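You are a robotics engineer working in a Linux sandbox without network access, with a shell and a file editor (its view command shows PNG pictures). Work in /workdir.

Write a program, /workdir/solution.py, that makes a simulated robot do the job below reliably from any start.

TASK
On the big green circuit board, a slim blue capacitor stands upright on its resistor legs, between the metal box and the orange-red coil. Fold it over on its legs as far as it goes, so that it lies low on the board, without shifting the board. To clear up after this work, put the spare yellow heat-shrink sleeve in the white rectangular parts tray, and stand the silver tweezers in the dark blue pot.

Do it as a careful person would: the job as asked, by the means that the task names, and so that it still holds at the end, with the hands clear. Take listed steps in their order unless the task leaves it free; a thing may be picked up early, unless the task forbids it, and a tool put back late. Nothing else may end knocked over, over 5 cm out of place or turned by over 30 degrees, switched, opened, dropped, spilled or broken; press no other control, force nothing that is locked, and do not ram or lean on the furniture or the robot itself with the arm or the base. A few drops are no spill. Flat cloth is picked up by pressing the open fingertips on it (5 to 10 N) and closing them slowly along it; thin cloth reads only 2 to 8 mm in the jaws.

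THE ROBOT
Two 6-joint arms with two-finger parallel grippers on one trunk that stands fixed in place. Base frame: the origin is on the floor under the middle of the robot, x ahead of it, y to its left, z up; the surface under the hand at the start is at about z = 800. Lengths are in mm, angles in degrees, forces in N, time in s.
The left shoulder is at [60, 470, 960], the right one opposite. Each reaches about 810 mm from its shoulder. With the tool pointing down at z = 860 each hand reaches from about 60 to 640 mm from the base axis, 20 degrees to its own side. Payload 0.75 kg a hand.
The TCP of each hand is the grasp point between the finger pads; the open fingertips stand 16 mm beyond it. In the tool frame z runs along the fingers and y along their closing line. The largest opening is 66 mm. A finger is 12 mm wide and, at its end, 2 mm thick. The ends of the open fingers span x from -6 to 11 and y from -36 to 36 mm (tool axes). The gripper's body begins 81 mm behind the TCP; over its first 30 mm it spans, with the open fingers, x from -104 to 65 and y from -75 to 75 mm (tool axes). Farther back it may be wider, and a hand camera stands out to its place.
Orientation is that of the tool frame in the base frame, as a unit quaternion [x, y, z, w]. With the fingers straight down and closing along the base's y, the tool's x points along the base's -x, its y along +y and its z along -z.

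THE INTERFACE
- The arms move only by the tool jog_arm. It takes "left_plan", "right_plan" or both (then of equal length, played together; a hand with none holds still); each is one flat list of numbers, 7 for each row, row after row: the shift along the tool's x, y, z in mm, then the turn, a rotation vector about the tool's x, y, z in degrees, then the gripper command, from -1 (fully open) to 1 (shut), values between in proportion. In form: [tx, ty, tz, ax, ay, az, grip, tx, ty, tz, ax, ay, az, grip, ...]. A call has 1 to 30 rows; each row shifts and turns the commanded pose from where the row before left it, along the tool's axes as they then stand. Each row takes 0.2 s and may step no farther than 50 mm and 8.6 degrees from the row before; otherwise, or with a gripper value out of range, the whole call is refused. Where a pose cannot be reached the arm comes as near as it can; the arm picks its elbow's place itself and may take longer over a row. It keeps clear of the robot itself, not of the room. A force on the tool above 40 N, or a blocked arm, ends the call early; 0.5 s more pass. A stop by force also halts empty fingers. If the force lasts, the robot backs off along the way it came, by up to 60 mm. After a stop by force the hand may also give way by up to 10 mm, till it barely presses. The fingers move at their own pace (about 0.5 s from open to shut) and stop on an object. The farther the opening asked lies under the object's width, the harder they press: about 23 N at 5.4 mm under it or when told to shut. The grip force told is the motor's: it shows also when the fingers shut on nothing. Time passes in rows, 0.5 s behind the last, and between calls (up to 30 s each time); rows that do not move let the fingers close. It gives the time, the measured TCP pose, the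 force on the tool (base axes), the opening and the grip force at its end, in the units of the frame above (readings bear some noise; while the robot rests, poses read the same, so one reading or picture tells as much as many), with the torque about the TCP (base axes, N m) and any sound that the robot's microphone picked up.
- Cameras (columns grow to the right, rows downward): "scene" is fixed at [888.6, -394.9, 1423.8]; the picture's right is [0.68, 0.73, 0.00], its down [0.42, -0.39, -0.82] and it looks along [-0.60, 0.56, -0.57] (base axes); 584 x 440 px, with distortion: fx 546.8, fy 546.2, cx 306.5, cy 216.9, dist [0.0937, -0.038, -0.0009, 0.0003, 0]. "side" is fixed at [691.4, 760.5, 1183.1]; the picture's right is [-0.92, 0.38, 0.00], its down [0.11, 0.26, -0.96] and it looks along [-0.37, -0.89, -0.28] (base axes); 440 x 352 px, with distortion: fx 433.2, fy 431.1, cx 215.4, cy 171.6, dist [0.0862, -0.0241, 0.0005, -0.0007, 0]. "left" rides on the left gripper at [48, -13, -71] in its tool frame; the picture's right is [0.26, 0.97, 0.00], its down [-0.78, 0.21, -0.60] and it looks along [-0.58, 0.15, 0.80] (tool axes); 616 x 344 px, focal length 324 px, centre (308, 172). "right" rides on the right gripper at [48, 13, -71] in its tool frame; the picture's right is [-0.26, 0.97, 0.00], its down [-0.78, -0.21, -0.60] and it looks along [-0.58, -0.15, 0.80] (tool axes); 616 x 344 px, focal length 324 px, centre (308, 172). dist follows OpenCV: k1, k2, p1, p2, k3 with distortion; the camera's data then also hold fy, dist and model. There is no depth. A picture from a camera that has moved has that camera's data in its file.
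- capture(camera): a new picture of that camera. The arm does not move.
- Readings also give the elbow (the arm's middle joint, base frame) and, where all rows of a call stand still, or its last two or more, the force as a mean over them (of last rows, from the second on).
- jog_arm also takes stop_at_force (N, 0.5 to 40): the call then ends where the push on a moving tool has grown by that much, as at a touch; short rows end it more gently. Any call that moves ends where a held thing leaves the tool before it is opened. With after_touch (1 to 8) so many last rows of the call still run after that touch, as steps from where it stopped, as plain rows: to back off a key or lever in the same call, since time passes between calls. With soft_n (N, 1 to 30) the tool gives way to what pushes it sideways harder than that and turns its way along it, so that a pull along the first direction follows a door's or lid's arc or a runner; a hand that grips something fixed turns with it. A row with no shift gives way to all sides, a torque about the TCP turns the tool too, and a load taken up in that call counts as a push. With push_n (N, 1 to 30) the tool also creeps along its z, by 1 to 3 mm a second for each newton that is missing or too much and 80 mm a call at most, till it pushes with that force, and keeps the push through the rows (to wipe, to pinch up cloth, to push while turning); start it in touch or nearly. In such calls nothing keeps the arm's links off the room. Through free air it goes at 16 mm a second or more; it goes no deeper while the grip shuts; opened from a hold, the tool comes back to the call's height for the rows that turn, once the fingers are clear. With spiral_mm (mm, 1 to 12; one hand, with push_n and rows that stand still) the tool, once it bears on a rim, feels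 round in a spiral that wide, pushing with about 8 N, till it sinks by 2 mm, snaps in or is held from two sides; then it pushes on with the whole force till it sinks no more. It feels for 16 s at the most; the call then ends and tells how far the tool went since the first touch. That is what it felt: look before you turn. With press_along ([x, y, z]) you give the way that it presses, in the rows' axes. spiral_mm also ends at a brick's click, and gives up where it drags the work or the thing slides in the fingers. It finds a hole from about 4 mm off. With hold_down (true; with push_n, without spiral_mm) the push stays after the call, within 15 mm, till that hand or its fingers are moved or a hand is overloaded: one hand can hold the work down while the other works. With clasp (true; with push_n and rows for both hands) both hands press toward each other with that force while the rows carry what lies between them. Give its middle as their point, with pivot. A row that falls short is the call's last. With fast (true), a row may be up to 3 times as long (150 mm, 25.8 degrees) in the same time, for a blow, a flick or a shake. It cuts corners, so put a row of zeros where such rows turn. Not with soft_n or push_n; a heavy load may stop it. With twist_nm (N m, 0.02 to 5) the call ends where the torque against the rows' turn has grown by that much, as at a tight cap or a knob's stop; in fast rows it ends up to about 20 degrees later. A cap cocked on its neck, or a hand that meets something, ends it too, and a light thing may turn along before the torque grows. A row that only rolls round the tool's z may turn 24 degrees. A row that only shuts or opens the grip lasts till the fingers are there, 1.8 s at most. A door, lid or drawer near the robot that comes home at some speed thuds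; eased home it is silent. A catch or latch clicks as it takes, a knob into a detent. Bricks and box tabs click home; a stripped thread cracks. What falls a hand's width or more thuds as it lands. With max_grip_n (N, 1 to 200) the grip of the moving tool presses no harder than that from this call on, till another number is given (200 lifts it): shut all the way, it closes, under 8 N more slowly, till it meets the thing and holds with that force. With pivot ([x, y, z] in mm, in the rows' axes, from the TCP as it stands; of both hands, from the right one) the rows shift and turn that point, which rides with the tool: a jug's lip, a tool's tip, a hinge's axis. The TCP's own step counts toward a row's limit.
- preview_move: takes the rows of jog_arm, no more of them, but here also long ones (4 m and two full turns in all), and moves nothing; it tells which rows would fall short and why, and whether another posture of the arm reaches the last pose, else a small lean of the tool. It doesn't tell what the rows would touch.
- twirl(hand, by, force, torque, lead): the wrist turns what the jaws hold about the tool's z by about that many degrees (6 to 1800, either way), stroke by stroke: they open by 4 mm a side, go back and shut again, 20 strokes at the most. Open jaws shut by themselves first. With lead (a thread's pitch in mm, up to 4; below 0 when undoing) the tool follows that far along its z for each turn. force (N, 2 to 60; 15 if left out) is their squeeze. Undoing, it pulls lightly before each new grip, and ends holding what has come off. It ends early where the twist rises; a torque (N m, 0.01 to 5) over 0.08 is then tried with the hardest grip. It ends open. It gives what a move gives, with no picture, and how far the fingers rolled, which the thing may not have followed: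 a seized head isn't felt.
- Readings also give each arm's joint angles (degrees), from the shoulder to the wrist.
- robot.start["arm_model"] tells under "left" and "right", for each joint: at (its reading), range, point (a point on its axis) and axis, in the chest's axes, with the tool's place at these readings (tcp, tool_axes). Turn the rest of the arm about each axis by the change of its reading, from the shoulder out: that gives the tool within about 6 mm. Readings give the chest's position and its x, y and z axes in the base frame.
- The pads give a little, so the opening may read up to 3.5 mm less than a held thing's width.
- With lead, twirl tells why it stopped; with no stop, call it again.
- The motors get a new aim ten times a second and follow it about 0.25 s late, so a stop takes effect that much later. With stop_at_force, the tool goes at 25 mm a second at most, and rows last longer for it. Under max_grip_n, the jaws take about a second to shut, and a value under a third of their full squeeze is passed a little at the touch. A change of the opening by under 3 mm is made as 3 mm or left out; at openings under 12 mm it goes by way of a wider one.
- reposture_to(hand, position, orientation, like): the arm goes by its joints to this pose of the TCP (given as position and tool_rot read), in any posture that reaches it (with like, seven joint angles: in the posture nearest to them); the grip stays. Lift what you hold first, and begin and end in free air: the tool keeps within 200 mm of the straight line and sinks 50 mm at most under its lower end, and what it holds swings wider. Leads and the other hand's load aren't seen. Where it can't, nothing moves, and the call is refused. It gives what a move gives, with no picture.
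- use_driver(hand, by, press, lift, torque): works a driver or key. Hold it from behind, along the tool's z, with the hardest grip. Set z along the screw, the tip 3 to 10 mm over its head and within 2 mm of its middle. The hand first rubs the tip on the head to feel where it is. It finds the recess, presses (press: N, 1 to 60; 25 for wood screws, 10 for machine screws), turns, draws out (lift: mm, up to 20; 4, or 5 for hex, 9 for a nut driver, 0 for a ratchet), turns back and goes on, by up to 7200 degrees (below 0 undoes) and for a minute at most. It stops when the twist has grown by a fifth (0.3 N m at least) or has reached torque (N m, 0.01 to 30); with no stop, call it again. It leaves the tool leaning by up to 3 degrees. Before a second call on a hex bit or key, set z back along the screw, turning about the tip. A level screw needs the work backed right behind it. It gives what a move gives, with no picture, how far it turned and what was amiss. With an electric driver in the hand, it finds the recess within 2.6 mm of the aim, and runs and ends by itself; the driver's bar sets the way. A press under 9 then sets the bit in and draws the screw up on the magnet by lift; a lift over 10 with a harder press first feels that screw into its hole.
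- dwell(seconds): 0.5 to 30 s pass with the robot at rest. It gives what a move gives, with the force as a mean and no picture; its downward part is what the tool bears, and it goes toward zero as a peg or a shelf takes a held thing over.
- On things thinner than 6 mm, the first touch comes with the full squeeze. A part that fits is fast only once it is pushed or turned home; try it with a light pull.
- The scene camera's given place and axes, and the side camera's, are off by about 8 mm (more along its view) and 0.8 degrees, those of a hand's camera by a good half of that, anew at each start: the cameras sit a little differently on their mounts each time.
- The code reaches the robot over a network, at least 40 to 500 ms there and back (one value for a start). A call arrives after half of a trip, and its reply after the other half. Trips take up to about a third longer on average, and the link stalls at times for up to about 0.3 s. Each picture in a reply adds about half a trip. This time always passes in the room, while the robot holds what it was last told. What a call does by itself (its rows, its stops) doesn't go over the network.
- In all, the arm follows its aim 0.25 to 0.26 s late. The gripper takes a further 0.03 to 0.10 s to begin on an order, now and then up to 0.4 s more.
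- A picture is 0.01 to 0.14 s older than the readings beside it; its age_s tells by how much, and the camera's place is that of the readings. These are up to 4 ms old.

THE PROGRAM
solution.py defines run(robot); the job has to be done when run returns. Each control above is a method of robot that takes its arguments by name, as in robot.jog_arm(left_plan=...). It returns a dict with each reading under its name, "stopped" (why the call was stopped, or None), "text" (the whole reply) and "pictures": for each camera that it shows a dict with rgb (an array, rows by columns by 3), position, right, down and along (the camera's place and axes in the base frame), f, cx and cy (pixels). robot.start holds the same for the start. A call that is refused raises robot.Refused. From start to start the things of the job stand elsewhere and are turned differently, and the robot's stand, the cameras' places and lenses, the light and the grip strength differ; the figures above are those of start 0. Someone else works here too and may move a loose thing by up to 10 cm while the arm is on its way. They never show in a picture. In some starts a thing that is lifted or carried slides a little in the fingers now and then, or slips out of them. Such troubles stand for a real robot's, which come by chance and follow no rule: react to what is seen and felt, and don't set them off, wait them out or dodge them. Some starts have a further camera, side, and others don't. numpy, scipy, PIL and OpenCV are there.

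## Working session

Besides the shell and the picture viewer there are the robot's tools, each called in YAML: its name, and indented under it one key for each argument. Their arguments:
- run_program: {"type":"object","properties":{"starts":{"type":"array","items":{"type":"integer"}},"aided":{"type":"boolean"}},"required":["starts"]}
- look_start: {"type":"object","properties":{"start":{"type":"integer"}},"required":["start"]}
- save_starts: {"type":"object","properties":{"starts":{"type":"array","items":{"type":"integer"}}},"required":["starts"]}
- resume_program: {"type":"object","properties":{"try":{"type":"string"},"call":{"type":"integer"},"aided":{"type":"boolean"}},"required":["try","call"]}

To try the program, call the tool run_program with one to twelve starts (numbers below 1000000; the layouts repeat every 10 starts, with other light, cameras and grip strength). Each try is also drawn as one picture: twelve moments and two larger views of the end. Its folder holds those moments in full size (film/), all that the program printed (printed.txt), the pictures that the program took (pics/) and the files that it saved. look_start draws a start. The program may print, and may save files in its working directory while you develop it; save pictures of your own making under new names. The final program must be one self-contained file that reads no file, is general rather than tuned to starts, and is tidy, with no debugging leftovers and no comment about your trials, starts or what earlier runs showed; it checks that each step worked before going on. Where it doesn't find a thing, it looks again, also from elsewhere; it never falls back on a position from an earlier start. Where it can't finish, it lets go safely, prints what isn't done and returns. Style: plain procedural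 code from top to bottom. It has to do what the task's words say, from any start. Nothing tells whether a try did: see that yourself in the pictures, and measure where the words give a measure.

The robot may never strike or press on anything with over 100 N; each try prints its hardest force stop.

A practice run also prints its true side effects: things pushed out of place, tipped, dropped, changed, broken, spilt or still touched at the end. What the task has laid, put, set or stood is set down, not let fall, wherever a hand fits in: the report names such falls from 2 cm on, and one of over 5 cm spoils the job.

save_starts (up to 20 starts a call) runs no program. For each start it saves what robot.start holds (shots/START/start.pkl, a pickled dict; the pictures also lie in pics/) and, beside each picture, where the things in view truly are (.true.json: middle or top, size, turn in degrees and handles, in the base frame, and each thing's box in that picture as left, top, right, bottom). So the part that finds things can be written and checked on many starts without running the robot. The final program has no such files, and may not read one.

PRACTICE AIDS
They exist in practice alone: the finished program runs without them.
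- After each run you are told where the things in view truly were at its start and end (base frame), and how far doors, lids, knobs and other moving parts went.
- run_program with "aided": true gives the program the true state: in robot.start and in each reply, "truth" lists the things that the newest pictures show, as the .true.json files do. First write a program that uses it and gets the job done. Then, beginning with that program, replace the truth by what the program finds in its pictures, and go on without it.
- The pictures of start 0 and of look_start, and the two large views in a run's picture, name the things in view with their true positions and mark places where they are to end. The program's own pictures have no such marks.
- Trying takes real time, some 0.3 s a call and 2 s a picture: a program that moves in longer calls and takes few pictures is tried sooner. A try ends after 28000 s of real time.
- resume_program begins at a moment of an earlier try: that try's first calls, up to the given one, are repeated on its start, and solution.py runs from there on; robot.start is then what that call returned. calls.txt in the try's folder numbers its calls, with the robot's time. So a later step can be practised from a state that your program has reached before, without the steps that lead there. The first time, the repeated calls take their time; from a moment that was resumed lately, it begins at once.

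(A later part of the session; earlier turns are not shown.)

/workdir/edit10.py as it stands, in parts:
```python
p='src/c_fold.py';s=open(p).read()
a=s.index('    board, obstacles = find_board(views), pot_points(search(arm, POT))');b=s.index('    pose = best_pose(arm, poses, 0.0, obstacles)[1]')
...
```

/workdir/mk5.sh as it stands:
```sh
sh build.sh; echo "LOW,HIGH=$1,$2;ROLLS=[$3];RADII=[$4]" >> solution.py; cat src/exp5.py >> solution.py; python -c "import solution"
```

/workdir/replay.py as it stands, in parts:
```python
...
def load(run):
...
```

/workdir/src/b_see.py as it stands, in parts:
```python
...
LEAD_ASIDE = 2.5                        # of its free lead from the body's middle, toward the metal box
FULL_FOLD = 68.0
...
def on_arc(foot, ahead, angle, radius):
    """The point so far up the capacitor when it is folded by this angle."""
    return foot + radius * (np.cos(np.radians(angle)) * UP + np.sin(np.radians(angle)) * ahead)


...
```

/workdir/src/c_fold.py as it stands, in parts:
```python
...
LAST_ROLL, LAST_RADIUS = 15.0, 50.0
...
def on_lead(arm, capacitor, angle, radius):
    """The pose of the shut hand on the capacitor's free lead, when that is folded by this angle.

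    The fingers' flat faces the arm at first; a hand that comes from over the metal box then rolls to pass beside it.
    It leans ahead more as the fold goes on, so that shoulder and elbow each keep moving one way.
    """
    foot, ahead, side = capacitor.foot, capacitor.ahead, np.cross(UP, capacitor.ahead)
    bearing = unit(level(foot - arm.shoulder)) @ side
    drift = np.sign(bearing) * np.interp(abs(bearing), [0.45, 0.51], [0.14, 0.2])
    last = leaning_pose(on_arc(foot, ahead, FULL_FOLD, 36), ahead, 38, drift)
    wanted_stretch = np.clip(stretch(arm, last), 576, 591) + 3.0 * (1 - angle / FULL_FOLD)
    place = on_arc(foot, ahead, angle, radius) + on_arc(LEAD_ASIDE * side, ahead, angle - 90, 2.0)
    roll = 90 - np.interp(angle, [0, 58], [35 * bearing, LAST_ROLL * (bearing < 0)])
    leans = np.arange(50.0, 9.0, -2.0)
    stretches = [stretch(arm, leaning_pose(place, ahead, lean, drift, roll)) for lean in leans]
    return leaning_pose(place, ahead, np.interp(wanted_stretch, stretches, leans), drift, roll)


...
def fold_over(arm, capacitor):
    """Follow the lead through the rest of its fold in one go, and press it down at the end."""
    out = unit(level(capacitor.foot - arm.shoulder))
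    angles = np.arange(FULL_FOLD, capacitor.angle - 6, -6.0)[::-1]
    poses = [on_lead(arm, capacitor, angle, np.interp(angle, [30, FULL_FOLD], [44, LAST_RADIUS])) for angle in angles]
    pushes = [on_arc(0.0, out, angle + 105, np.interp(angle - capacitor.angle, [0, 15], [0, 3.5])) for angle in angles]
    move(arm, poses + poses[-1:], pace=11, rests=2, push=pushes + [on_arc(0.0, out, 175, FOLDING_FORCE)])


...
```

View /tmp/v.png

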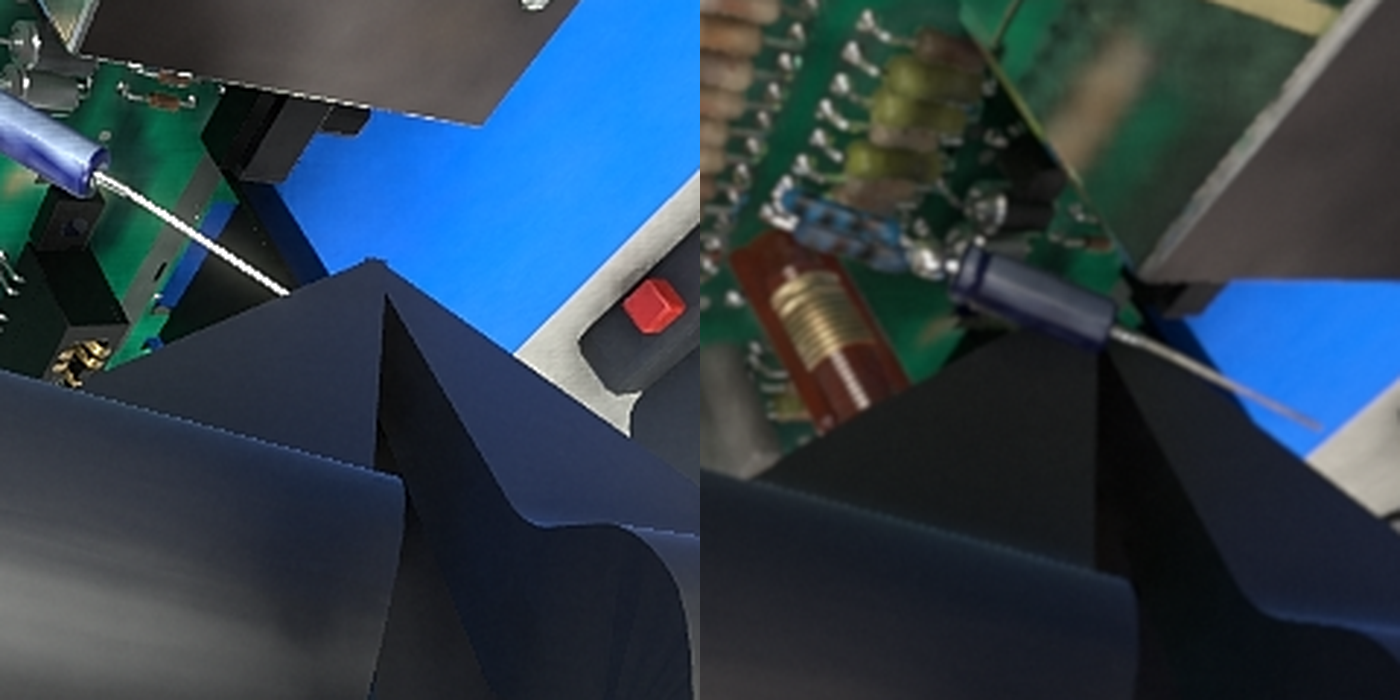

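```bash
cd /workdir && grep -n "LEAD_ASIDE\|FULL_FOLD" src/b_see.py | head; python - <<'E'
s=open('src/c_fold.py').read()
s=s.replace("np.interp(angle, [30, FULL_FOLD], [44, LAST_RADIUS])","np.interp(angle, [0, 38, FULL_FOLD], [44, 41.5, LAST_RADIUS])")
s=s.replace("on_arc(LEAD_ASIDE * side, ahead","on_arc((LEAD_ASIDE + 1.0) * side, ahead")
open('src/c_fold.py','w').write(s)
E
sh mk5.sh 1.5 3 15 51
```

```text
104:LEAD_ASIDE = 2.5                        # of its free lead from the body's middle, toward the metal box
105:FULL_FOLD = 68.0
```

run_program:
  starts: [520,525,522,547,537,528,542,524]

```text
start 520: the program ran to its end; ended at 116 s after 52 calls; force stops 0; side effects: audio stack is still touched; picture: runs/078_start520/film.png
truly, at the start (base frame, mm): upright blue capacitor middle [663.0, 161.0, 824.0], turned to -0.0 degrees (shut 0.0, open 68.0); wide heat-shrink sleeve middle [410.0, 270.0, 803.0], turned -90.0 degrees; white parts tray top [380.0, 150.0, 803.0], turned -90.0 degrees; curved tweezers middle [357.0, 31.0, 801.0], turned 173.0 degrees; tool pot middle [443.0, -106.0, 840.0], turned 17.0 degrees; cement resistor middle [362.0, 150.0, 806.0], turned -96.0 degrees; tweezers leaf middle [357.0, 31.0, 805.0], turned to 5.0 degrees (shut 5.0, open 0.0); cement resistor middle [386.0, 150.0, 806.0], turned -82.0 degrees; white parts tray middle [380.0, 150.0, 807.0], turned -90.0 degrees; one-amp ceramic fuse middle [416.0, 166.0, 806.0], turned -90.0 degrees; two-amp ceramic fuse middle [410.0, 136.0, 806.0], turned -70.0 degrees; wide heat-shrink sleeve middle [534.0, -72.0, 805.0], turned -80.0 degrees; thin heat-shrink sleeve middle [538.0, -2.0, 803.0], turned -70.0 degrees; solid-core audio wire middle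 [581.0, -122.0, 803.0], turned -90.0 degrees; video chip middle [609.0, 172.0, 811.0], turned -90.0 degrees; test cartridge middle [546.0, -240.0, 809.0], turned -90.0 degrees
truly, at the end (base frame, mm): upright blue capacitor middle [681.0, 161.0, 813.0], turned to 68.0 degrees (shut 0.0, open 68.0); wide heat-shrink sleeve middle [410.0, 270.0, 803.0], turned -90.0 degrees; white parts tray top [380.0, 150.0, 803.0], turned -90.0 degrees; curved tweezers middle [357.0, 31.0, 801.0], turned 173.0 degrees; tool pot middle [443.0, -106.0, 840.0], turned 17.0 degrees; hue trimmer wheel middle [659.0, 99.0, 810.0], turned to -0.0 degrees (shut -130.0, open 130.0); console circuit board middle [643.0, 79.0, 819.0], turned -90.0 degrees; video chip middle [610.0, 172.0, 811.0], turned -90.0 degrees; phase trimmer wheel middle [636.0, 99.0, 810.0], turned to -0.0 degrees (shut -130.0, open 130.0); processor chip middle [599.0, 8.0, 811.0], turned -90.0 degrees; board power switch middle [612.0, -44.0, 816.0], slid to 0.1 (shut 0.0, open 6.0); wide heat-shrink sleeve middle [534.0, -72.0, 805.0], turned -80.0 degrees; ram one memory chip middle [669.0, 64.0, 811.0], turned -90.0 degrees; ram two memory chip middle [649.0, 65.0, 811.0], turned -90.0 degrees; bus buffer chip middle [629.0, 69.0, 811.0], turned -90.0 degrees; reset button middle [649.0, -44.0, 814.0], slid to -0.0 (shut 0.0, open 2.0)
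truly, parts that move: upright blue capacitor turns from 0 (shut) to 68 (open) degrees: -0 at the start, -0 to 68 on the way, 68 at the end; tweezers leaf turns from 5 (shut) to 0 (open) degrees: 5 at the start, 5 to 5 on the way, 5 at the end; phase trimmer wheel turns from -130 (shut) to 130 (open) degrees: -0 at the start, -0 to -0 on the way, -0 at the end; hue trimmer wheel turns from -130 (shut) to 130 (open) degrees: -0 at the start, -0 to -0 on the way, -0 at the end; channel switch slides from 0 (shut) to 5 (open) mm: 0 at the start, 0 to 0 on the way, 0 at the end; board power switch slides from 0 (shut) to 6 (open) mm: 0 at the start, 0 to 0.1 on the way, 0.1 at the end; reset button slides from 0 (shut) to 2 (open) mm: -0 at the start, -0 to -0 on the way, -0 at the end
ROLL 15.0 R 51.0 ERR [ 0.4 -1.8 -1.1] end [ 2.9 -3.5 -3.8] F [-0.7 -0.3 13.1] q [ 27.6  57.7  47.7 -11.8  35.3 -36.7] hold [-3.1 -2.3  2.8] [-3.  -2.7  2.5] lean 34 42.0

start 525: the program ran to its end; ended at 132 s after 52 calls; force stops 0; side effects: main board is still touched; audio stack is still touched; picture: runs/078_start525/film.png
truly, at the start (base frame, mm): upright blue capacitor middle [663.0, 161.0, 824.0], turned to -0.0 degrees (shut 0.0, open 68.0); wide heat-shrink sleeve middle [410.0, 270.0, 803.0], turned -90.0 degrees; white parts tray top [380.0, 150.0, 803.0], turned -90.0 degrees; curved tweezers middle [361.0, -8.0, 801.0], turned 171.0 degrees; tool pot middle [328.0, -119.0, 840.0], turned -137.0 degrees; tweezers leaf middle [362.0, -8.0, 805.0], turned to 5.0 degrees (shut 5.0, open 0.0); cement resistor middle [362.0, 150.0, 806.0], turned -96.0 degrees; cement resistor middle [386.0, 150.0, 806.0], turned -82.0 degrees; white parts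 tray middle [380.0, 150.0, 807.0], turned -90.0 degrees; one-amp ceramic fuse middle [416.0, 166.0, 806.0], turned -90.0 degrees; two-amp ceramic fuse middle [410.0, 136.0, 806.0], turned -70.0 degrees; wide heat-shrink sleeve middle [534.0, -72.0, 805.0], turned -80.0 degrees; thin heat-shrink sleeve middle [538.0, -2.0, 803.0], turned -70.0 degrees; solid-core audio wire middle [581.0, -122.0, 803.0], turned -90.0 degrees; test cartridge middle [546.0, -240.0, 809.0], turned -90.0 degrees; board power switch middle [612.0, -44.0, 816.0], slid to 0.0 (shut 0.0, open 6.0)
truly, at the end (base frame, mm): upright blue capacitor middle [680.0, 161.0, 813.0], turned to 68.0 degrees (shut 0.0, open 68.0); wide heat-shrink sleeve middle [410.0, 270.0, 803.0], turned -90.0 degrees; white parts tray top [380.0, 150.0, 803.0], turned -90.0 degrees; curved tweezers middle [361.0, -8.0, 801.0], turned 171.0 degrees; tool pot middle [328.0, -119.0, 840.0], turned -137.0 degrees; channel switch middle [726.0, 160.0, 810.0], slid to 0.1 (shut 0.0, open 5.0); hue trimmer wheel middle [658.0, 99.0, 810.0], turned to -0.0 degrees (shut -130.0, open 130.0); console circuit board middle [643.0, 79.0, 819.0], turned -90.0 degrees; video chip middle [609.0, 172.0, 811.0], turned -90.0 degrees; phase trimmer wheel middle [636.0, 99.0, 810.0], turned to -0.0 degrees (shut -130.0, open 130.0); processor chip middle [599.0, 8.0, 811.0], turned -90.0 degrees; board power switch middle [612.0, -44.0, 816.0], slid to 0.2 (shut 0.0, open 6.0); ram one memory chip middle [669.0, 64.0, 811.0], turned -90.0 degrees; ram two memory chip middle [649.0, 65.0, 811.0], turned -90.0 degrees; bus buffer chip middle [629.0, 69.0, 811.0], turned -90.0 degrees; reset button middle [649.0, -44.0, 814.0], slid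 to -0.0 (shut 0.0, open 2.0)
truly, parts that move: upright blue capacitor turns from 0 (shut) to 68 (open) degrees: -0 at the start, -0 to 68 on the way, 68 at the end; tweezers leaf turns from 5 (shut) to 0 (open) degrees: 5 at the start, 5 to 5 on the way, 5 at the end; board power switch slides from 0 (shut) to 6 (open) mm: 0 at the start, 0 to 0.2 on the way, 0.2 at the end; phase trimmer wheel turns from -130 (shut) to 130 (open) degrees: -0 at the start, -0 to -0 on the way, -0 at the end; hue trimmer wheel turns from -130 (shut) to 130 (open) degrees: -0 at the start, -0 to -0 on the way, -0 at the end; channel switch slides from 0 (shut) to 5 (open) mm: 0 at the start, 0 to 0.1 on the way, 0.1 at the end; reset button slides from 0 (shut) to 2 (open) mm: -0 at the start, -0 to -0 on the way, -0 at the end
ROLL 15.0 R 51.0 ERR [-1.  -3.  -0.5] end [ 2.  -3.  -1.5] F [ 2.2 -0.5 17.4] q [ 28.9  61.2  41.7 -17.2  40.6 -39. ] hold [-1.4 -0.4  1.6] [-1.8 -1.4  1.1] lean 38 49.0

start 522: the program ran to its end; ended at 120 s after 54 calls; force stops 0; side effects: main board is still touched; audio stack is still touched; picture: runs/078_start522/film.png
truly, at the start (base frame, mm): upright blue capacitor middle [663.0, 111.0, 824.0], turned to -0.0 degrees (shut 0.0, open 68.0); wide heat-shrink sleeve middle [410.0, 220.0, 803.0], turned -90.0 degrees; white parts tray top [380.0, 100.0, 803.0], turned -90.0 degrees; curved tweezers middle [403.0, -45.0, 801.0], turned 18.0 degrees; tool pot middle [406.0, -245.0, 840.0], turned -177.0 degrees; tweezers leaf middle [404.0, -45.0, 805.0], turned to 5.0 degrees (shut 5.0, open 0.0); cement resistor middle [362.0, 100.0, 806.0], turned -96.0 degrees; cement resistor middle [386.0, 100.0, 806.0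], turned -82.0 degrees; white parts tray middle [380.0, 100.0, 807.0], turned -90.0 degrees; two-amp ceramic fuse middle [410.0, 86.0, 806.0], turned -70.0 degrees; wide heat-shrink sleeve middle [534.0, -122.0, 805.0], turned -80.0 degrees; one-amp ceramic fuse middle [416.0, 116.0, 806.0], turned -90.0 degrees; thin heat-shrink sleeve middle [538.0, -52.0, 803.0], turned -70.0 degrees; solid-core audio wire middle [580.0, -172.0, 803.0], turned -90.0 degrees; processor chip middle [599.0, -42.0, 811.0], turned -90.0 degrees; test cartridge middle [546.0, -290.0, 809.0], turned -90.0 degrees
truly, at the end (base frame, mm): upright blue capacitor middle [680.0, 111.0, 813.0], turned to 68.0 degrees (shut 0.0, open 68.0); wide heat-shrink sleeve middle [410.0, 220.0, 803.0], turned -90.0 degrees; white parts tray top [380.0, 100.0, 803.0], turned -90.0 degrees; curved tweezers middle [403.0, -45.0, 801.0], turned 18.0 degrees; tool pot middle [406.0, -245.0, 840.0], turned -177.0 degrees; hue trimmer wheel middle [658.0, 49.0, 810.0], turned to -0.0 degrees (shut -130.0, open 130.0); console circuit board middle [643.0, 29.0, 819.0], turned -90.0 degrees; video chip middle [609.0, 122.0, 811.0], turned -90.0 degrees; phase trimmer wheel middle [636.0, 49.0, 810.0], turned to -0.0 degrees (shut -130.0, open 130.0); processor chip middle [599.0, -42.0, 811.0], turned -90.0 degrees; board power switch middle [612.0, -94.0, 816.0], slid to 0.1 (shut 0.0, open 6.0); ram one memory chip middle [669.0, 14.0, 811.0], turned -90.0 degrees; ram two memory chip middle [649.0, 15.0, 811.0], turned -90.0 degrees; bus buffer chip middle [629.0, 19.0, 811.0], turned -90.0 degrees; reset button middle [649.0, -94.0, 814.0], slid to -0.0 (shut 0.0, open 2.0); wide heat-shrink sleeve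 middle [534.0, -122.0, 805.0], turned -80.0 degrees
truly, parts that move: upright blue capacitor turns from 0 (shut) to 68 (open) degrees: -0 at the start, -0 to 68 on the way, 68 at the end; tweezers leaf turns from 5 (shut) to 0 (open) degrees: 5 at the start, 5 to 5 on the way, 5 at the end; board power switch slides from 0 (shut) to 6 (open) mm: 0 at the start, 0 to 0.1 on the way, 0.1 at the end; vice screw knob turns from 0 (shut) to 2340 (open) degrees: 0 at the start, 0 to 0 on the way, 0 at the end; phase trimmer wheel turns from -130 (shut) to 130 (open) degrees: -0 at the start, -0 to -0 on the way, -0 at the end; hue trimmer wheel turns from -130 (shut) to 130 (open) degrees: -0 at the start, -0 to -0 on the way, -0 at the end; channel switch slides from 0 (shut) to 5 (open) mm: 0 at the start, 0 to 0 on the way, 0 at the end; reset button slides from 0 (shut) to 2 (open) mm: -0 at the start, -0 to -0 on the way, -0 at the end
ROLL 15.0 R 51.0 ERR [ 0.7 -2.   1.1] end [ 1.6 -3.2 -1.3] F [ 8.  -5.9 17.5] q [ 33.1  65.5  35.  -21.5  38.7 -33.5] hold [-1.1 -0.3  1.3] [-1.9 -1.1  0.9] lean 28 53.0

start 547: the program ran to its end; ended at 119 s after 53 calls; force stops 0; side effects: main board is still touched; audio stack is still touched; picture: runs/078_start547/film.png
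truly, at the start (base frame, mm): upright blue capacitor middle [663.0, 111.0, 824.0], turned to -0.0 degrees (shut 0.0, open 68.0); wide heat-shrink sleeve middle [410.0, 220.0, 803.0], turned -90.0 degrees; white parts tray top [380.0, 100.0, 803.0], turned -90.0 degrees; curved tweezers middle [299.0, 35.0, 801.0], turned 91.0 degrees; tool pot middle [348.0, -247.0, 840.0], turned 53.0 degrees; tweezers leaf middle [299.0, 35.0, 805.0], turned to 5.0 degrees (shut 5.0, open 0.0); cement resistor middle [362.0, 100.0, 806.0], turned -96.0 degrees; cement resistor middle [386.0, 100.0, 806.0], turned -82.0 degrees; white parts tray middle [380.0, 100.0, 807.0], turned -90.0 degrees; one-amp ceramic fuse middle [416.0, 116.0, 806.0], turned -90.0 degrees; two-amp ceramic fuse middle [410.0, 86.0, 806.0], turned -70.0 degrees; wide heat-shrink sleeve middle [534.0, -122.0, 805.0], turned -80.0 degrees; thin heat-shrink sleeve middle [538.0, -52.0, 803.0], turned -70.0 degrees; solid-core audio wire middle [580.0, -172.0, 803.0], turned -90.0 degrees; processor chip middle [599.0, -42.0, 811.0], turned -90.0 degrees; board power switch middle [612.0, -94.0, 816.0], slid to 0.0 (shut 0.0, open 6.0)
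truly, at the end (base frame, mm): upright blue capacitor middle [680.0, 111.0, 813.0], turned to 68.0 degrees (shut 0.0, open 68.0); wide heat-shrink sleeve middle [410.0, 220.0, 803.0], turned -90.0 degrees; white parts tray top [380.0, 100.0, 803.0], turned -90.0 degrees; curved tweezers middle [299.0, 35.0, 801.0], turned 91.0 degrees; tool pot middle [348.0, -247.0, 840.0], turned 53.0 degrees; hue trimmer wheel middle [658.0, 49.0, 810.0], turned to 0.0 degrees (shut -130.0, open 130.0); console circuit board middle [642.0, 29.0, 819.0], turned -90.0 degrees; video chip middle [608.0, 122.0, 811.0], turned -90.0 degrees; phase trimmer wheel middle [636.0, 49.0, 810.0], turned to 0.0 degrees (shut -130.0, open 130.0); processor chip middle [599.0, -42.0, 811.0], turned -90.0 degrees; board power switch middle [611.0, -94.0, 816.0], slid to 0.0 (shut 0.0, open 6.0); thin heat-shrink sleeve middle [538.0, -52.0, 803.0], turned -70.0 degrees; ram one memory chip middle [668.0, 14.0, 811.0], turned -90.0 degrees; ram two memory chip middle [648.0, 15.0, 811.0], turned -90.0 degrees; bus buffer chip middle [628.0, 19.0, 811.0], turned -90.0 degrees; reset button middle [648.0, -94.0, 814.0], slid to -0.0 (shut 0.0, open 2.0)
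truly, parts that move: upright blue capacitor turns from 0 (shut) to 68 (open) degrees: -0 at the start, -0 to 68 on the way, 68 at the end; tweezers leaf turns from 5 (shut) to 0 (open) degrees: 5 at the start, 5 to 5 on the way, 5 at the end; board power switch slides from 0 (shut) to 6 (open) mm: 0 at the start, 0 to 0 on the way, 0 at the end; phase trimmer wheel turns from -130 (shut) to 130 (open) degrees: -0 at the start, -0 to -0 on the way, 0 at the end; hue trimmer wheel turns from -130 (shut) to 130 (open) degrees: -0 at the start, -0 to -0 on the way, 0 at the end; channel switch slides from 0 (shut) to 5 (open) mm: 0 at the start, 0 to 0 on the way, 0 at the end; reset button slides from 0 (shut) to 2 (open) mm: -0 at the start, -0 to -0 on the way, -0 at the end
ROLL 15.0 R 51.0 ERR [-0.7  2.3  0.6] end [ 3.  -2.   0.5] F [ 21.  -14.2  11.7] q [ 34.   65.6  35.2 -22.9  37.3 -34.2] hold [-4.8 -4.   3.9] [-5.6 -4.5  3.8] lean 30 52.0

start 537: the program ran to its end; ended at 118 s after 53 calls; force stops 0; side effects: audio stack is still touched; picture: runs/078_start537/film.png
truly, at the start (base frame, mm): upright blue capacitor middle [663.0, 111.0, 824.0], turned to -0.0 degrees (shut 0.0, open 68.0); wide heat-shrink sleeve middle [410.0, 220.0, 803.0], turned -90.0 degrees; white parts tray top [380.0, 100.0, 803.0], turned -90.0 degrees; curved tweezers middle [299.0, 35.0, 801.0], turned 91.0 degrees; tool pot middle [348.0, -247.0, 840.0], turned 53.0 degrees; cement resistor middle [362.0, 100.0, 806.0], turned -96.0 degrees; cement resistor middle [386.0, 100.0, 806.0], turned -82.0 degrees; white parts tray middle [380.0, 100.0, 807.0], turned -90.0 degrees; one-amp ceramic fuse middle [416.0, 116.0, 806.0], turned -90.0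 degrees; two-amp ceramic fuse middle [410.0, 86.0, 806.0], turned -70.0 degrees; tweezers leaf middle [299.0, 35.0, 805.0], turned to 5.0 degrees (shut 5.0, open 0.0); wide heat-shrink sleeve middle [534.0, -122.0, 805.0], turned -80.0 degrees; thin heat-shrink sleeve middle [538.0, -52.0, 803.0], turned -70.0 degrees; video chip middle [609.0, 122.0, 811.0], turned -90.0 degrees; flux brush middle [559.0, 345.0, 807.0], turned -28.0 degrees; solid-core audio wire middle [580.0, -172.0, 803.0], turned -90.0 degrees
truly, at the end (base frame, mm): upright blue capacitor middle [681.0, 111.0, 813.0], turned to 68.0 degrees (shut 0.0, open 68.0); wide heat-shrink sleeve middle [410.0, 220.0, 803.0], turned -90.0 degrees; white parts tray top [380.0, 100.0, 803.0], turned -90.0 degrees; curved tweezers middle [299.0, 35.0, 801.0], turned 91.0 degrees; tool pot middle [348.0, -247.0, 840.0], turned 53.0 degrees; channel switch middle [727.0, 109.0, 810.0], slid to 0.0 (shut 0.0, open 5.0); hue trimmer wheel middle [659.0, 49.0, 810.0], turned to -0.0 degrees (shut -130.0, open 130.0); console circuit board middle [643.0, 28.0, 819.0], turned -90.0 degrees; phase trimmer wheel middle [636.0, 49.0, 810.0], turned to -0.0 degrees (shut -130.0, open 130.0); video chip middle [610.0, 122.0, 811.0], turned -90.0 degrees; processor chip middle [600.0, -42.0, 811.0], turned -90.0 degrees; ram one memory chip middle [669.0, 14.0, 811.0], turned -90.0 degrees; board power switch middle [612.0, -94.0, 816.0], slid to 0.1 (shut 0.0, open 6.0); thin heat-shrink sleeve middle [538.0, -52.0, 803.0], turned -70.0 degrees; ram two memory chip middle [649.0, 15.0, 811.0], turned -90.0 degrees; bus buffer chip middle [629.0, 19.0, 811.0], turned -90.0 degrees
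truly, parts that move: upright blue capacitor turns from 0 (shut) to 68 (open) degrees: -0 at the start, -0 to 68 on the way, 68 at the end; tweezers leaf turns from 5 (shut) to 0 (open) degrees: 5 at the start, 5 to 5 on the way, 5 at the end; phase trimmer wheel turns from -130 (shut) to 130 (open) degrees: -0 at the start, -0 to -0 on the way, -0 at the end; hue trimmer wheel turns from -130 (shut) to 130 (open) degrees: -0 at the start, -0 to -0 on the way, -0 at the end; channel switch slides from 0 (shut) to 5 (open) mm: 0 at the start, 0 to 0 on the way, 0 at the end; board power switch slides from 0 (shut) to 6 (open) mm: 0 at the start, 0 to 0.1 on the way, 0.1 at the end; reset button slides from 0 (shut) to 2 (open) mm: -0 at the start, -0 to -0 on the way, -0 at the end
ROLL 15.0 R 51.0 ERR [ 0.2 -1.9 -0.2] end [ 0.5 -7.7 -1.7] F [ 3.5 -2.9 15.4] q [ 34.7  65.4  36.  -24.9  36.6 -32.5] hold [-2.9  0.6  2. ] [-3.3  0.2  1.6] lean 30 51.0

start 528: the program ran to its end; ended at 130 s after 52 calls; force stops 0; side effects: main board is still touched; audio stack is still touched; picture: runs/078_start528/film.png
truly, at the start (base frame, mm): upright blue capacitor middle [663.0, 161.0, 824.0], turned to -0.0 degrees (shut 0.0, open 68.0); wide heat-shrink sleeve middle [410.0, 270.0, 803.0], turned -90.0 degrees; white parts tray top [380.0, 150.0, 803.0], turned -90.0 degrees; curved tweezers middle [316.0, 3.0, 801.0], turned -100.0 degrees; tool pot middle [438.0, -191.0, 840.0], turned -26.0 degrees; tweezers leaf middle [316.0, 3.0, 805.0], turned to 5.0 degrees (shut 5.0, open 0.0); cement resistor middle [362.0, 150.0, 806.0], turned -96.0 degrees; cement resistor middle [386.0, 150.0, 806.0], turned -82.0 degrees; white parts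 tray middle [380.0, 150.0, 807.0], turned -90.0 degrees; two-amp ceramic fuse middle [410.0, 136.0, 806.0], turned -70.0 degrees; one-amp ceramic fuse middle [416.0, 166.0, 806.0], turned -90.0 degrees; wide heat-shrink sleeve middle [534.0, -72.0, 805.0], turned -80.0 degrees; thin heat-shrink sleeve middle [538.0, -2.0, 803.0], turned -70.0 degrees; solid-core audio wire middle [580.0, -122.0, 803.0], turned -90.0 degrees; test cartridge middle [546.0, -240.0, 809.0], turned -90.0 degrees; video chip middle [609.0, 172.0, 811.0], turned -90.0 degrees
truly, at the end (base frame, mm): upright blue capacitor middle [680.0, 161.0, 813.0], turned to 68.0 degrees (shut 0.0, open 68.0); wide heat-shrink sleeve middle [410.0, 270.0, 803.0], turned -90.0 degrees; white parts tray top [380.0, 150.0, 803.0], turned -90.0 degrees; curved tweezers middle [316.0, 3.0, 801.0], turned -100.0 degrees; tool pot middle [438.0, -191.0, 840.0], turned -26.0 degrees; hue trimmer wheel middle [658.0, 99.0, 810.0], turned to -0.0 degrees (shut -130.0, open 130.0); console circuit board middle [643.0, 78.0, 819.0], turned -90.0 degrees; video chip middle [609.0, 172.0, 811.0], turned -90.0 degrees; phase trimmer wheel middle [636.0, 99.0, 810.0], turned to -0.0 degrees (shut -130.0, open 130.0); processor chip middle [599.0, 8.0, 811.0], turned -90.0 degrees; board power switch middle [612.0, -45.0, 816.0], slid to 0.1 (shut 0.0, open 6.0); thin heat-shrink sleeve middle [538.0, -2.0, 803.0], turned -70.0 degrees; ram one memory chip middle [669.0, 64.0, 811.0], turned -90.0 degrees; ram two memory chip middle [649.0, 65.0, 811.0], turned -90.0 degrees; bus buffer chip middle [629.0, 69.0, 811.0], turned -90.0 degrees; reset button middle [649.0, -45.0, 814.0], slid to -0.0 (shut 0.0, open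 2.0)
truly, parts that move: upright blue capacitor turns from 0 (shut) to 68 (open) degrees: -0 at the start, -0 to 68 on the way, 68 at the end; tweezers leaf turns from 5 (shut) to 0 (open) degrees: 5 at the start, 5 to 5 on the way, 5 at the end; phase trimmer wheel turns from -130 (shut) to 130 (open) degrees: -0 at the start, -0 to -0 on the way, -0 at the end; hue trimmer wheel turns from -130 (shut) to 130 (open) degrees: -0 at the start, -0 to -0 on the way, -0 at the end; channel switch slides from 0 (shut) to 5 (open) mm: 0 at the start, 0 to 0.1 on the way, 0.1 at the end; board power switch slides from 0 (shut) to 6 (open) mm: 0 at the start, 0 to 0.1 on the way, 0.1 at the end; reset button slides from 0 (shut) to 2 (open) mm: -0 at the start, -0 to -0 on the way, -0 at the end
ROLL 15.0 R 51.0 ERR [0.5 2.9 1.2] end [ 1.4 -1.2 -1.8] F [ 0.7 -2.2 15.1] q [ 28.2  59.4  45.  -15.6  38.  -40.5] hold [-1.5 -0.3  3.5] [-1.8 -0.8  3.2] lean 40 51.0

start 542: the program ran to its end; ended at 115 s after 53 calls; force stops 0; side effects: main board is still touched; audio stack is still touched; picture: runs/078_start542/film.png
truly, at the start (base frame, mm): upright blue capacitor middle [663.0, 111.0, 824.0], turned to -0.0 degrees (shut 0.0, open 68.0); wide heat-shrink sleeve middle [410.0, 220.0, 803.0], turned -90.0 degrees; white parts tray top [380.0, 100.0, 803.0], turned -90.0 degrees; curved tweezers middle [403.0, -45.0, 801.0], turned 18.0 degrees; tool pot middle [406.0, -245.0, 840.0], turned -177.0 degrees; tweezers leaf middle [404.0, -45.0, 805.0], turned to 5.0 degrees (shut 5.0, open 0.0); cement resistor middle [362.0, 100.0, 806.0], turned -96.0 degrees; cement resistor middle [386.0, 100.0, 806.0], turned -82.0 degrees; white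 parts tray middle [380.0, 100.0, 807.0], turned -90.0 degrees; one-amp ceramic fuse middle [416.0, 116.0, 806.0], turned -90.0 degrees; two-amp ceramic fuse middle [410.0, 86.0, 806.0], turned -70.0 degrees; wide heat-shrink sleeve middle [534.0, -122.0, 805.0], turned -80.0 degrees; thin heat-shrink sleeve middle [538.0, -52.0, 803.0], turned -70.0 degrees; solid-core audio wire middle [580.0, -172.0, 803.0], turned -90.0 degrees; processor chip middle [599.0, -42.0, 811.0], turned -90.0 degrees; board power switch middle [612.0, -94.0, 816.0], slid to 0.0 (shut 0.0, open 6.0)
truly, at the end (base frame, mm): upright blue capacitor middle [681.0, 111.0, 813.0], turned to 68.0 degrees (shut 0.0, open 68.0); wide heat-shrink sleeve middle [410.0, 220.0, 803.0], turned -90.0 degrees; white parts tray top [380.0, 100.0, 803.0], turned -90.0 degrees; curved tweezers middle [403.0, -45.0, 801.0], turned 18.0 degrees; tool pot middle [406.0, -245.0, 840.0], turned -177.0 degrees; hue trimmer wheel middle [658.0, 49.0, 810.0], turned to -0.0 degrees (shut -130.0, open 130.0); console circuit board middle [643.0, 28.0, 819.0], turned -90.0 degrees; video chip middle [609.0, 122.0, 811.0], turned -90.0 degrees; phase trimmer wheel middle [636.0, 49.0, 810.0], turned to -0.0 degrees (shut -130.0, open 130.0); processor chip middle [599.0, -42.0, 811.0], turned -90.0 degrees; board power switch middle [612.0, -95.0, 816.0], slid to 0.1 (shut 0.0, open 6.0); ram one memory chip middle [669.0, 14.0, 811.0], turned -90.0 degrees; ram two memory chip middle [649.0, 15.0, 811.0], turned -90.0 degrees; reset button middle [649.0, -95.0, 814.0], slid to -0.0 (shut 0.0, open 2.0); bus buffer chip middle [629.0, 19.0, 811.0], turned -90.0 degrees; wide heat-shrink sleeve middle [534.0,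 -122.0, 805.0], turned -80.0 degrees
truly, parts that move: upright blue capacitor turns from 0 (shut) to 68 (open) degrees: -0 at the start, -0 to 68 on the way, 68 at the end; tweezers leaf turns from 5 (shut) to 0 (open) degrees: 5 at the start, 5 to 5 on the way, 5 at the end; board power switch slides from 0 (shut) to 6 (open) mm: 0 at the start, 0 to 0.1 on the way, 0.1 at the end; phase trimmer wheel turns from -130 (shut) to 130 (open) degrees: -0 at the start, -0 to -0 on the way, -0 at the end; hue trimmer wheel turns from -130 (shut) to 130 (open) degrees: -0 at the start, -0 to -0 on the way, -0 at the end; channel switch slides from 0 (shut) to 5 (open) mm: 0 at the start, 0 to 0 on the way, 0 at the end; reset button slides from 0 (shut) to 2 (open) mm: -0 at the start, -0 to -0 on the way, -0 at the end
ROLL 15.0 R 51.0 ERR [ 0.6 -2.6 -0.6] end [ 3.6 -5.1  0.6] F [-3.2  2.8 13.7] q [ 33.   65.3  36.  -21.8  36.2 -34.4] hold [-0.7 -0.9  1.3] [-1.1 -1.8  1.3] lean 28 53.0

start 524: the program ran to its end; ended at 121 s after 53 calls; force stops 1, the hardest at 40 N; side effects: audio stack is still touched; picture: runs/078_start524/film.png
truly, at the start (base frame, mm): upright blue capacitor middle [663.0, 211.0, 824.0], turned to -0.0 degrees (shut 0.0, open 68.0); wide heat-shrink sleeve middle [410.0, 320.0, 803.0], turned -90.0 degrees; white parts tray top [380.0, 200.0, 803.0], turned -90.0 degrees; curved tweezers middle [363.0, 93.0, 801.0], turned 153.0 degrees; tool pot middle [357.0, -18.0, 840.0], turned 47.0 degrees; tweezers leaf middle [363.0, 93.0, 805.0], turned to 5.0 degrees (shut 5.0, open 0.0); cement resistor middle [362.0, 200.0, 806.0], turned -96.0 degrees; two-amp ceramic fuse middle [410.0, 186.0, 806.0],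 turned -70.0 degrees; cement resistor middle [386.0, 200.0, 806.0], turned -82.0 degrees; white parts tray middle [380.0, 200.0, 807.0], turned -90.0 degrees; one-amp ceramic fuse middle [416.0, 216.0, 806.0], turned -90.0 degrees; wide heat-shrink sleeve middle [534.0, -22.0, 805.0], turned -80.0 degrees; thin heat-shrink sleeve middle [538.0, 48.0, 803.0], turned -70.0 degrees; solid-core audio wire middle [581.0, -72.0, 803.0], turned -90.0 degrees; test cartridge middle [546.0, -190.0, 809.0], turned -90.0 degrees; processor chip middle [600.0, 58.0, 811.0], turned -90.0 degrees
truly, at the end (base frame, mm): upright blue capacitor middle [680.0, 211.0, 813.0], turned to 68.0 degrees (shut 0.0, open 68.0); wide heat-shrink sleeve middle [410.0, 320.0, 803.0], turned -90.0 degrees; white parts tray top [380.0, 200.0, 803.0], turned -90.0 degrees; curved tweezers middle [363.0, 93.0, 801.0], turned 153.0 degrees; tool pot middle [357.0, -18.0, 840.0], turned 47.0 degrees; channel switch middle [726.0, 210.0, 810.0], slid to 0.0 (shut 0.0, open 5.0); hue trimmer wheel middle [658.0, 149.0, 810.0], turned to 0.0 degrees (shut -130.0, open 130.0); processor chip middle [599.0, 58.0, 811.0], turned -90.0 degrees; console circuit board middle [643.0, 129.0, 819.0], turned -90.0 degrees; video chip middle [609.0, 222.0, 811.0], turned -90.0 degrees; phase trimmer wheel middle [636.0, 149.0, 810.0], turned to 0.0 degrees (shut -130.0, open 130.0); board power switch middle [612.0, 6.0, 816.0], slid to 0.0 (shut 0.0, open 6.0); thin heat-shrink sleeve middle [538.0, 48.0, 803.0], turned -70.0 degrees; ram one memory chip middle [669.0, 115.0, 811.0], turned -90.0 degrees; reset button middle [649.0, 6.0, 814.0], slid to -0.0 (shut 0.0, open 2.0); ram two memory chip middle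 [649.0, 115.0, 811.0], turned -90.0 degrees
truly, parts that move: upright blue capacitor turns from 0 (shut) to 68 (open) degrees: -0 at the start, -0 to 68 on the way, 68 at the end; tweezers leaf turns from 5 (shut) to 0 (open) degrees: 5 at the start, 5 to 5 on the way, 5 at the end; phase trimmer wheel turns from -130 (shut) to 130 (open) degrees: -0 at the start, -0 to -0 on the way, 0 at the end; hue trimmer wheel turns from -130 (shut) to 130 (open) degrees: -0 at the start, -0 to -0 on the way, 0 at the end; board power switch slides from 0 (shut) to 6 (open) mm: 0 at the start, 0 to 0 on the way, 0 at the end; channel switch slides from 0 (shut) to 5 (open) mm: 0 at the start, 0 to 0 on the way, 0 at the end; reset button slides from 0 (shut) to 2 (open) mm: -0 at the start, -0 to -0 on the way, -0 at the end
ROLL 15.0 R 51.0 ERR [1.4 2.4 0.7] end [ 3.4 -0.5 -2.3] F [10.2 -5.9 13.1] q [ 23.5  56.5  46.5  -6.   43.4 -48. ] hold [-1.3 -0.2  5. ] [-1.2 -0.3  4.8] lean 46 37.0
51 STOP right stopped in row 10 (right hand): the force on the tool passed its limit
```

```bash
cd /workdir && python - <<'E'
import pickle,numpy as np
from scipy.spatial.transform import Rotation as R
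np.set_printoptions(precision=1,suppress=True,linewidth=220)
def tip(r,s): return np.array(r[s+'_position'])+R.from_quat(r[s+'_tool_rot']).as_matrix()@[2.5,0,16.5]
for d in ('078_start524','077_start524','074_start524','078_start520'):
    LOG,NOTES=pickle.load(open('runs/%s/log.pkl'%d,'rb'))
    print(d)
    for k,(n,kw,r) in list(enumerate(LOG))[-18:]:
        if n=='jog_arm' and 'right_plan' in kw:
            print(k,len(kw['right_plan'])//7,tip(r,'right'),np.array(r['right_contact_force']),np.array(r['right_joint angles'])[[0,1,3,4,5,6]],r['stopped'])
            if r['stopped']: print(r['text'][:600]); print(np.array(kw['right_plan']).reshape(-1,7))
E
```

```text
078_start524
36 3 [589.6  65.4 855.7] [-20.5 -19.3   1.3] [45.3 62.4 37.2 -0.3 30.5  3.3] None
37 7 [590.2  58.4 838.9] [5.4 6.1 4.1] [44.9 63.2 37.7 -0.2 30.9  2.9] None
39 7 [587.2  54.  814.2] [-7.5 -7.   4.7] [44.9 65.  37.8 -0.6 31.3  3.5] None
40 6 [587.   53.9 808.1] [5.6 6.8 7.5] [44.8 65.5 38.  -0.1 30.6  3.1] None
48 9 [584.4  51.2 808.2] [-0.4  0.  18.6] [44.8 65.4 37.4  0.5 33.   2.9] None
50 30 [593.8  59.2 879.3] [-17.8 -17.4   0.3] [44.5 60.7 35.8  1.2 34.   2.8] stopped in row 10 (right hand): the force on the tool passed its limit at 40 N (the readings are from after the stop); the commanded pose is now the measured one
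time: 119.1
left_position: [694.8, 209.6, 843.4]
left_tool_rot: [0.579, 0.761, 0.103, 0.273]
left_contact_force: [-6.4, 2.4, 1.1]
left_moment: [-0.03, -0.26, -0.03]
left_opening: 0.0
left_grasp_force: 25.5
left_joint angles: [23.4, 56.4, 0.0, 46.6, -5.7, 43.4, -48.1]
left_elbow: [319.1, 358.0, 1075.9]
right_position: [586.3, 51.3, 891.9]
right_tool_rot: [-0.318, 0.85, 0.177, 0.38]
right_contact_force: [-17.8, -17.4, 0.3]
right_moment: [0.18, -0.18, -0.01]
right_opening: 0.0
right_grasp_force: 0.1
right_joint angles: [44.5, 60.7, 0.0, 35.8, 1.2, 34.0, 2.8]
right_elbow: [267.0, -265.9, 1055.0]
r
[[-26.9   1.5 -19.4  -0.3  -3.1   0.1   1. ]
 [-27.9   1.7 -17.9  -0.3  -3.1   0.1   1. ]
 [-28.8   1.8 -16.4  -0.3  -3.1   0.1   1. ]
 [ -9.2   0.5  -6.5  -0.   -0.8  -0.    1. ]
 [ -9.2   0.5  -6.6  -0.   -0.8  -0.    1. ]
 [ -9.2   0.5  -6.6  -0.   -0.8  -0.    1. ]
 [ -9.2   0.5  -6.6  -0.   -0.8  -0.    1. ]
 [ -9.2   0.5  -6.6  -0.   -0.8  -0.    1. ]
 [ -9.2   0.5  -6.6  -0.   -0.8  -0.    1. ]
 [ -9.2   0.5  -6.6  -0.   -0.8  -0.    1. ]
 [ -9.2   0.5  -6.6  -0.   -0.8  -0.    1. ]
 [ -9.2   0.5  -6.6  -0.   -0.8  -0.    1. ]
 [ -9.2   0.5  -6.6  -0.   -0.8  -0.    1. ]
 [ -9.2   0.5  -6.6  -0.   -0.8  -0.    1. ]
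 [ -9.2   0.5  -6.6  -0.   -0.8  -0.    1. ]
 [ -9.2   0.5  -6.6  -0.   -0.8  -0.    1. ]
 [ -9.2   0.5  -6.6  -0.   -0.8  -0.    1. ]
 [ -9.2   0.5  -6.6  -0.   -0.8  -0.    1. ]
 [ 40.1  -2.3  24.4   0.2   3.9   0.    1. ]
 [  9.8  -0.6   3.6   0.1   1.3   0.    1. ]
 [  9.8  -0.6   3.6   0.1   1.3   0.    1. ]
 [  9.8  -0.6   3.6   0.1   1.3   0.    1. ]
 [  9.8  -0.6   3.6   0.1   1.3   0.    1. ]
 [  9.8  -0.6   3.6   0.1   1.3   0.    1. ]
 [  9.8  -0.6   3.6   0.1   1.3   0.    1. ]
 [  9.8  -0.6   3.7   0.1   1.3   0.    1. ]
 [  9.8  -0.6   3.7   0.1   1.3   0.    1. ]
 [  9.8  -0.6   3.7   0.1   1.3   0.    1. ]
 [  9.8  -0.6   3.7   0.1   1.3   0.    1. ]
 [ -0.   -0.    0.   -0.    0.    0.    1. ]]
51 3 [594.2  59.1 879.4] [6.7 6.1 3. ] [44.6 60.6 35.9  1.  33.8  2.9] None
077_start524
36 3 [591.3  58.6 861.4] [-2.2 -3.1  4.5] [44.9 61.7 36.6 -0.2 33.2  3.2] None
37 8 [588.7  50.8 835.9] [6.4 6.1 5.6] [44.6 62.8 38.  -0.4 33.4  3.3] None
39 6 [587.   46.4 814. ] [-6.  -5.1  3.5] [44.5 64.4 38.2 -0.7 33.3  3.7] None
40 6 [585.4  45.4 808.1] [-5.1 -4.5  7.8] [44.5 64.7 38.3 -0.2 33.5  3.4] None
48 9 [582.7  42.2 808. ] [-4.  -4.6 18.4] [44.4 64.6 37.8  0.2 35.8  3.2] None
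50 28 [591.7  49.9 885.8] [-25.3 -24.4  -0.5] [44.3 59.  36.7  0.3 37.   3.5] stopped in row 11 (right hand): the force on the tool passed its limit at 40 N (the readings are from after the stop); the commanded pose is now the measured one
time: 117.3
left_position: [693.4, 209.2, 842.7]
left_tool_rot: [0.576, 0.765, 0.1, 0.27]
left_contact_force: [-5.4, 1.6, 1.1]
left_moment: [-0.01, -0.29, -0.04]
left_opening: 0.0
left_grasp_force: 25.4
left_joint angles: [23.5, 56.5, 0.0, 46.3, -5.5, 44.1, -47.8]
left_elbow: [320.2, 357.1, 1076.1]
right_position: [584.4, 42.4, 898.8]
right_tool_rot: [-0.318, 0.859, 0.165, 0.366]
right_contact_force: [-25.3, -24.4, -0.5]
right_moment: [0.22, -0.25, 0.0]
right_opening: 0.0
right_grasp_force: 0.0
right_joint angles: [44.3, 59.0, 0.0, 36.7, 0.3, 37.0, 3.5]
right_elbow: [266.0, -269.2, 1064.0]
rig
[[-25.2   1.2 -19.8  -0.2  -3.1   0.1   1. ]
 [-26.2   1.3 -18.4  -0.2  -3.1   0.1   1. ]
 [-27.2   1.4 -17.   -0.2  -3.1   0.1   1. ]
 [ -9.2   0.5  -7.2  -0.   -0.9   0.    1. ]
 [ -9.2   0.5  -7.2  -0.   -0.9   0.    1. ]
 [ -9.2   0.5  -7.2  -0.   -0.9   0.    1. ]
 [ -9.2   0.5  -7.2  -0.   -0.9   0.    1. ]
 [ -9.2   0.5  -7.2  -0.   -0.9   0.    1. ]
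 [ -9.2   0.5  -7.2  -0.   -0.9   0.    1. ]
 [ -9.2   0.5  -7.2  -0.   -0.9   0.    1. ]
 [ -9.2   0.5  -7.2  -0.   -0.9   0.    1. ]
 [ -9.1   0.5  -7.2  -0.   -0.9   0.    1. ]
 [ -9.1   0.5  -7.2  -0.   -0.9   0.    1. ]
 [ -9.1   0.5  -7.2  -0.   -0.9   0.    1. ]
 [ -9.1   0.5  -7.2  -0.   -0.9   0.    1. ]
 [ -9.1   0.5  -7.2  -0.   -0.9   0.    1. ]
 [ -9.1   0.5  -7.2  -0.   -0.9   0.    1. ]
 [ 38.3  -2.1  25.6   0.2   3.9  -0.    1. ]
 [ 10.1  -0.6   4.    0.1   1.3  -0.    1. ]
 [ 10.1  -0.6   4.    0.1   1.3  -0.    1. ]
 [ 10.   -0.6   4.    0.1   1.3  -0.    1. ]
 [ 10.   -0.6   4.    0.1   1.3  -0.    1. ]
 [ 10.   -0.6   4.1   0.1   1.3  -0.    1. ]
 [ 10.   -0.6   4.1   0.1   1.3  -0.    1. ]
 [ 10.   -0.6   4.1   0.1   1.3  -0.    1. ]
 [ 10.   -0.6   4.1   0.1   1.3  -0.    1. ]
 [ 10.   -0.6   4.1   0.1   1.3  -0.    1. ]
 [  0.    0.   -0.    0.   -0.    0.    1. ]]
51 3 [592.6  50.7 887.3] [6.9 6.6 4. ] [44.3 58.9 36.8  0.5 36.5  3.5] None
074_start524
36 3 [590.9  56.3 857.6] [-4.2 -5.   1.9] [44.7 61.4 37.8  0.  32.7  3. ] None
37 7 [588.4  49.5 840.1] [5.2 5.3 5.7] [44.5 61.8 39.2 -0.3 33.   3.4] None
39 7 [587.4  45.  814.4] [-11.5  -9.3   4.1] [44.4 63.9 39.2 -0.4 32.6  3.2] None
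40 6 [586.6  43.1 807.9] [16.2 16.5  7.3] [44.3 64.2 39.5 -0.3 32.6  3. ] None
48 9 [584.1  40.2 808.1] [-11.7 -10.2  16.8] [44.3 64.  39.2 -0.3 34.5  3. ] None
50 27 [594.7  47.7 899.4] [-19.7 -19.1  -1.1] [44.2 57.1 38.5 -0.8 35.4  3.5] stopped in row 12 (right hand): the force on the tool passed its limit at 40 N (the readings are from after the stop); the commanded pose is now the measured one
time: 121.2
left_position: [685.8, 207.3, 839.9]
left_tool_rot: [0.88, 0.386, 0.21, 0.182]
left_contact_force: [-3.2, 1.0, 0.3]
left_moment: [0.06, -0.24, 0.01]
left_opening: 0.0
left_grasp_force: 25.9
left_joint angles: [23.8, 55.7, 0.0, 48.0, -5.1, 44.3, -106.3]
left_elbow: [317.1, 355.9, 1080.0]
right_position: [587.0, 40.2, 912.1]
right_tool_rot: [-0.32, 0.852, 0.162, 0.381]
right_contact_force: [-19.7, -19.1, -1.1]
right_moment: [0.1, -0.16, 0.02]
right_opening: 0.0
right_grasp_force: 0.0
right_joint angles: [44.2, 57.1, 0.0, 38.5, -0.8, 35.4, 3.5]
right_elbow: [264.0, -271.9, 1072.9]
rig
[[-25.8   0.8 -19.8  -0.1  -3.1   0.    1. ]
 [-26.8   0.9 -18.4  -0.1  -3.1   0.    1. ]
 [-27.8   0.9 -16.9  -0.1  -3.1   0.    1. ]
 [ -8.8   0.3  -6.8  -0.   -0.8   0.    1. ]
 [ -8.8   0.3  -6.8  -0.   -0.8   0.    1. ]
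 [ -8.8   0.3  -6.8  -0.   -0.8   0.    1. ]
 [ -8.7   0.3  -6.8  -0.   -0.8   0.    1. ]
 [ -8.7   0.3  -6.8  -0.   -0.8   0.    1. ]
 [ -8.7   0.3  -6.9  -0.   -0.8   0.    1. ]
 [ -8.7   0.3  -6.9  -0.   -0.8   0.    1. ]
 [ -8.7   0.3  -6.9  -0.   -0.8   0.    1. ]
 [ -8.7   0.3  -6.9  -0.   -0.8   0.    1. ]
 [ -8.7   0.3  -6.9  -0.   -0.8   0.    1. ]
 [ -8.7   0.3  -6.9  -0.   -0.8   0.    1. ]
 [ -8.7   0.3  -6.9  -0.   -0.8   0.    1. ]
 [ -8.7   0.3  -6.9  -0.   -0.8   0.    1. ]
 [ -8.7   0.3  -6.9  -0.   -0.8   0.    1. ]
 [ 39.3  -1.3  26.    0.2   4.   -0.    1. ]
 [ 10.4  -0.4   4.    0.1   1.4  -0.    1. ]
 [ 10.4  -0.4   4.    0.1   1.4  -0.    1. ]
 [ 10.4  -0.4   4.1   0.1   1.4  -0.    1. ]
 [ 10.3  -0.4   4.1   0.1   1.4  -0.    1. ]
 [ 10.3  -0.4   4.1   0.1   1.4  -0.    1. ]
 [ 10.3  -0.4   4.1   0.1   1.4  -0.    1. ]
 [ 10.3  -0.4   4.1   0.1   1.4  -0.    1. ]
 [ 10.3  -0.4   4.1   0.1   1.4  -0.    1. ]
 [  0.   -0.    0.   -0.    0.    0.    1. ]]
51 3 [594.5  47.4 898.9] [-22.7 -22.7  -2.8] [44.2 57.2 38.3 -0.8 35.8  3.5] None
078_start520
35 3 [591.2  12.4 859.6] [6.2 3.9 4.2] [41.6 57.8 40.2  3.2 42.9 -2.4] None
36 6 [588.7   6.8 842.6] [3.9 4.3 4. ] [41.3 57.9 42.5  3.5 41.6 -2.9] None
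38 6 [583.5  -0.6 815.6] [-6.2 -5.3  2.1] [41.3 59.4 43.6  2.7 41.9 -2. ] None
39 5 [583.2  -0.  812.9] [1.4 1.7 5.6] [41.3 60.2 42.4  3.2 42.9 -2.2] None
47 8 [579.7  -2.6 812.4] [-13.2  -9.5  14.6] [41.2 60.1 42.1  3.5 44.7 -2.2] None
49 21 [566.  -16.7 876.9] [10.3  8.9  2.1] [41.1 50.5 47.8  3.3 49.5 -1.8] None
50 3 [565.7 -16.8 874.9] [9.3 7.1 1.7] [41.1 50.5 48.2  3.3 49.2 -1.8] None
```

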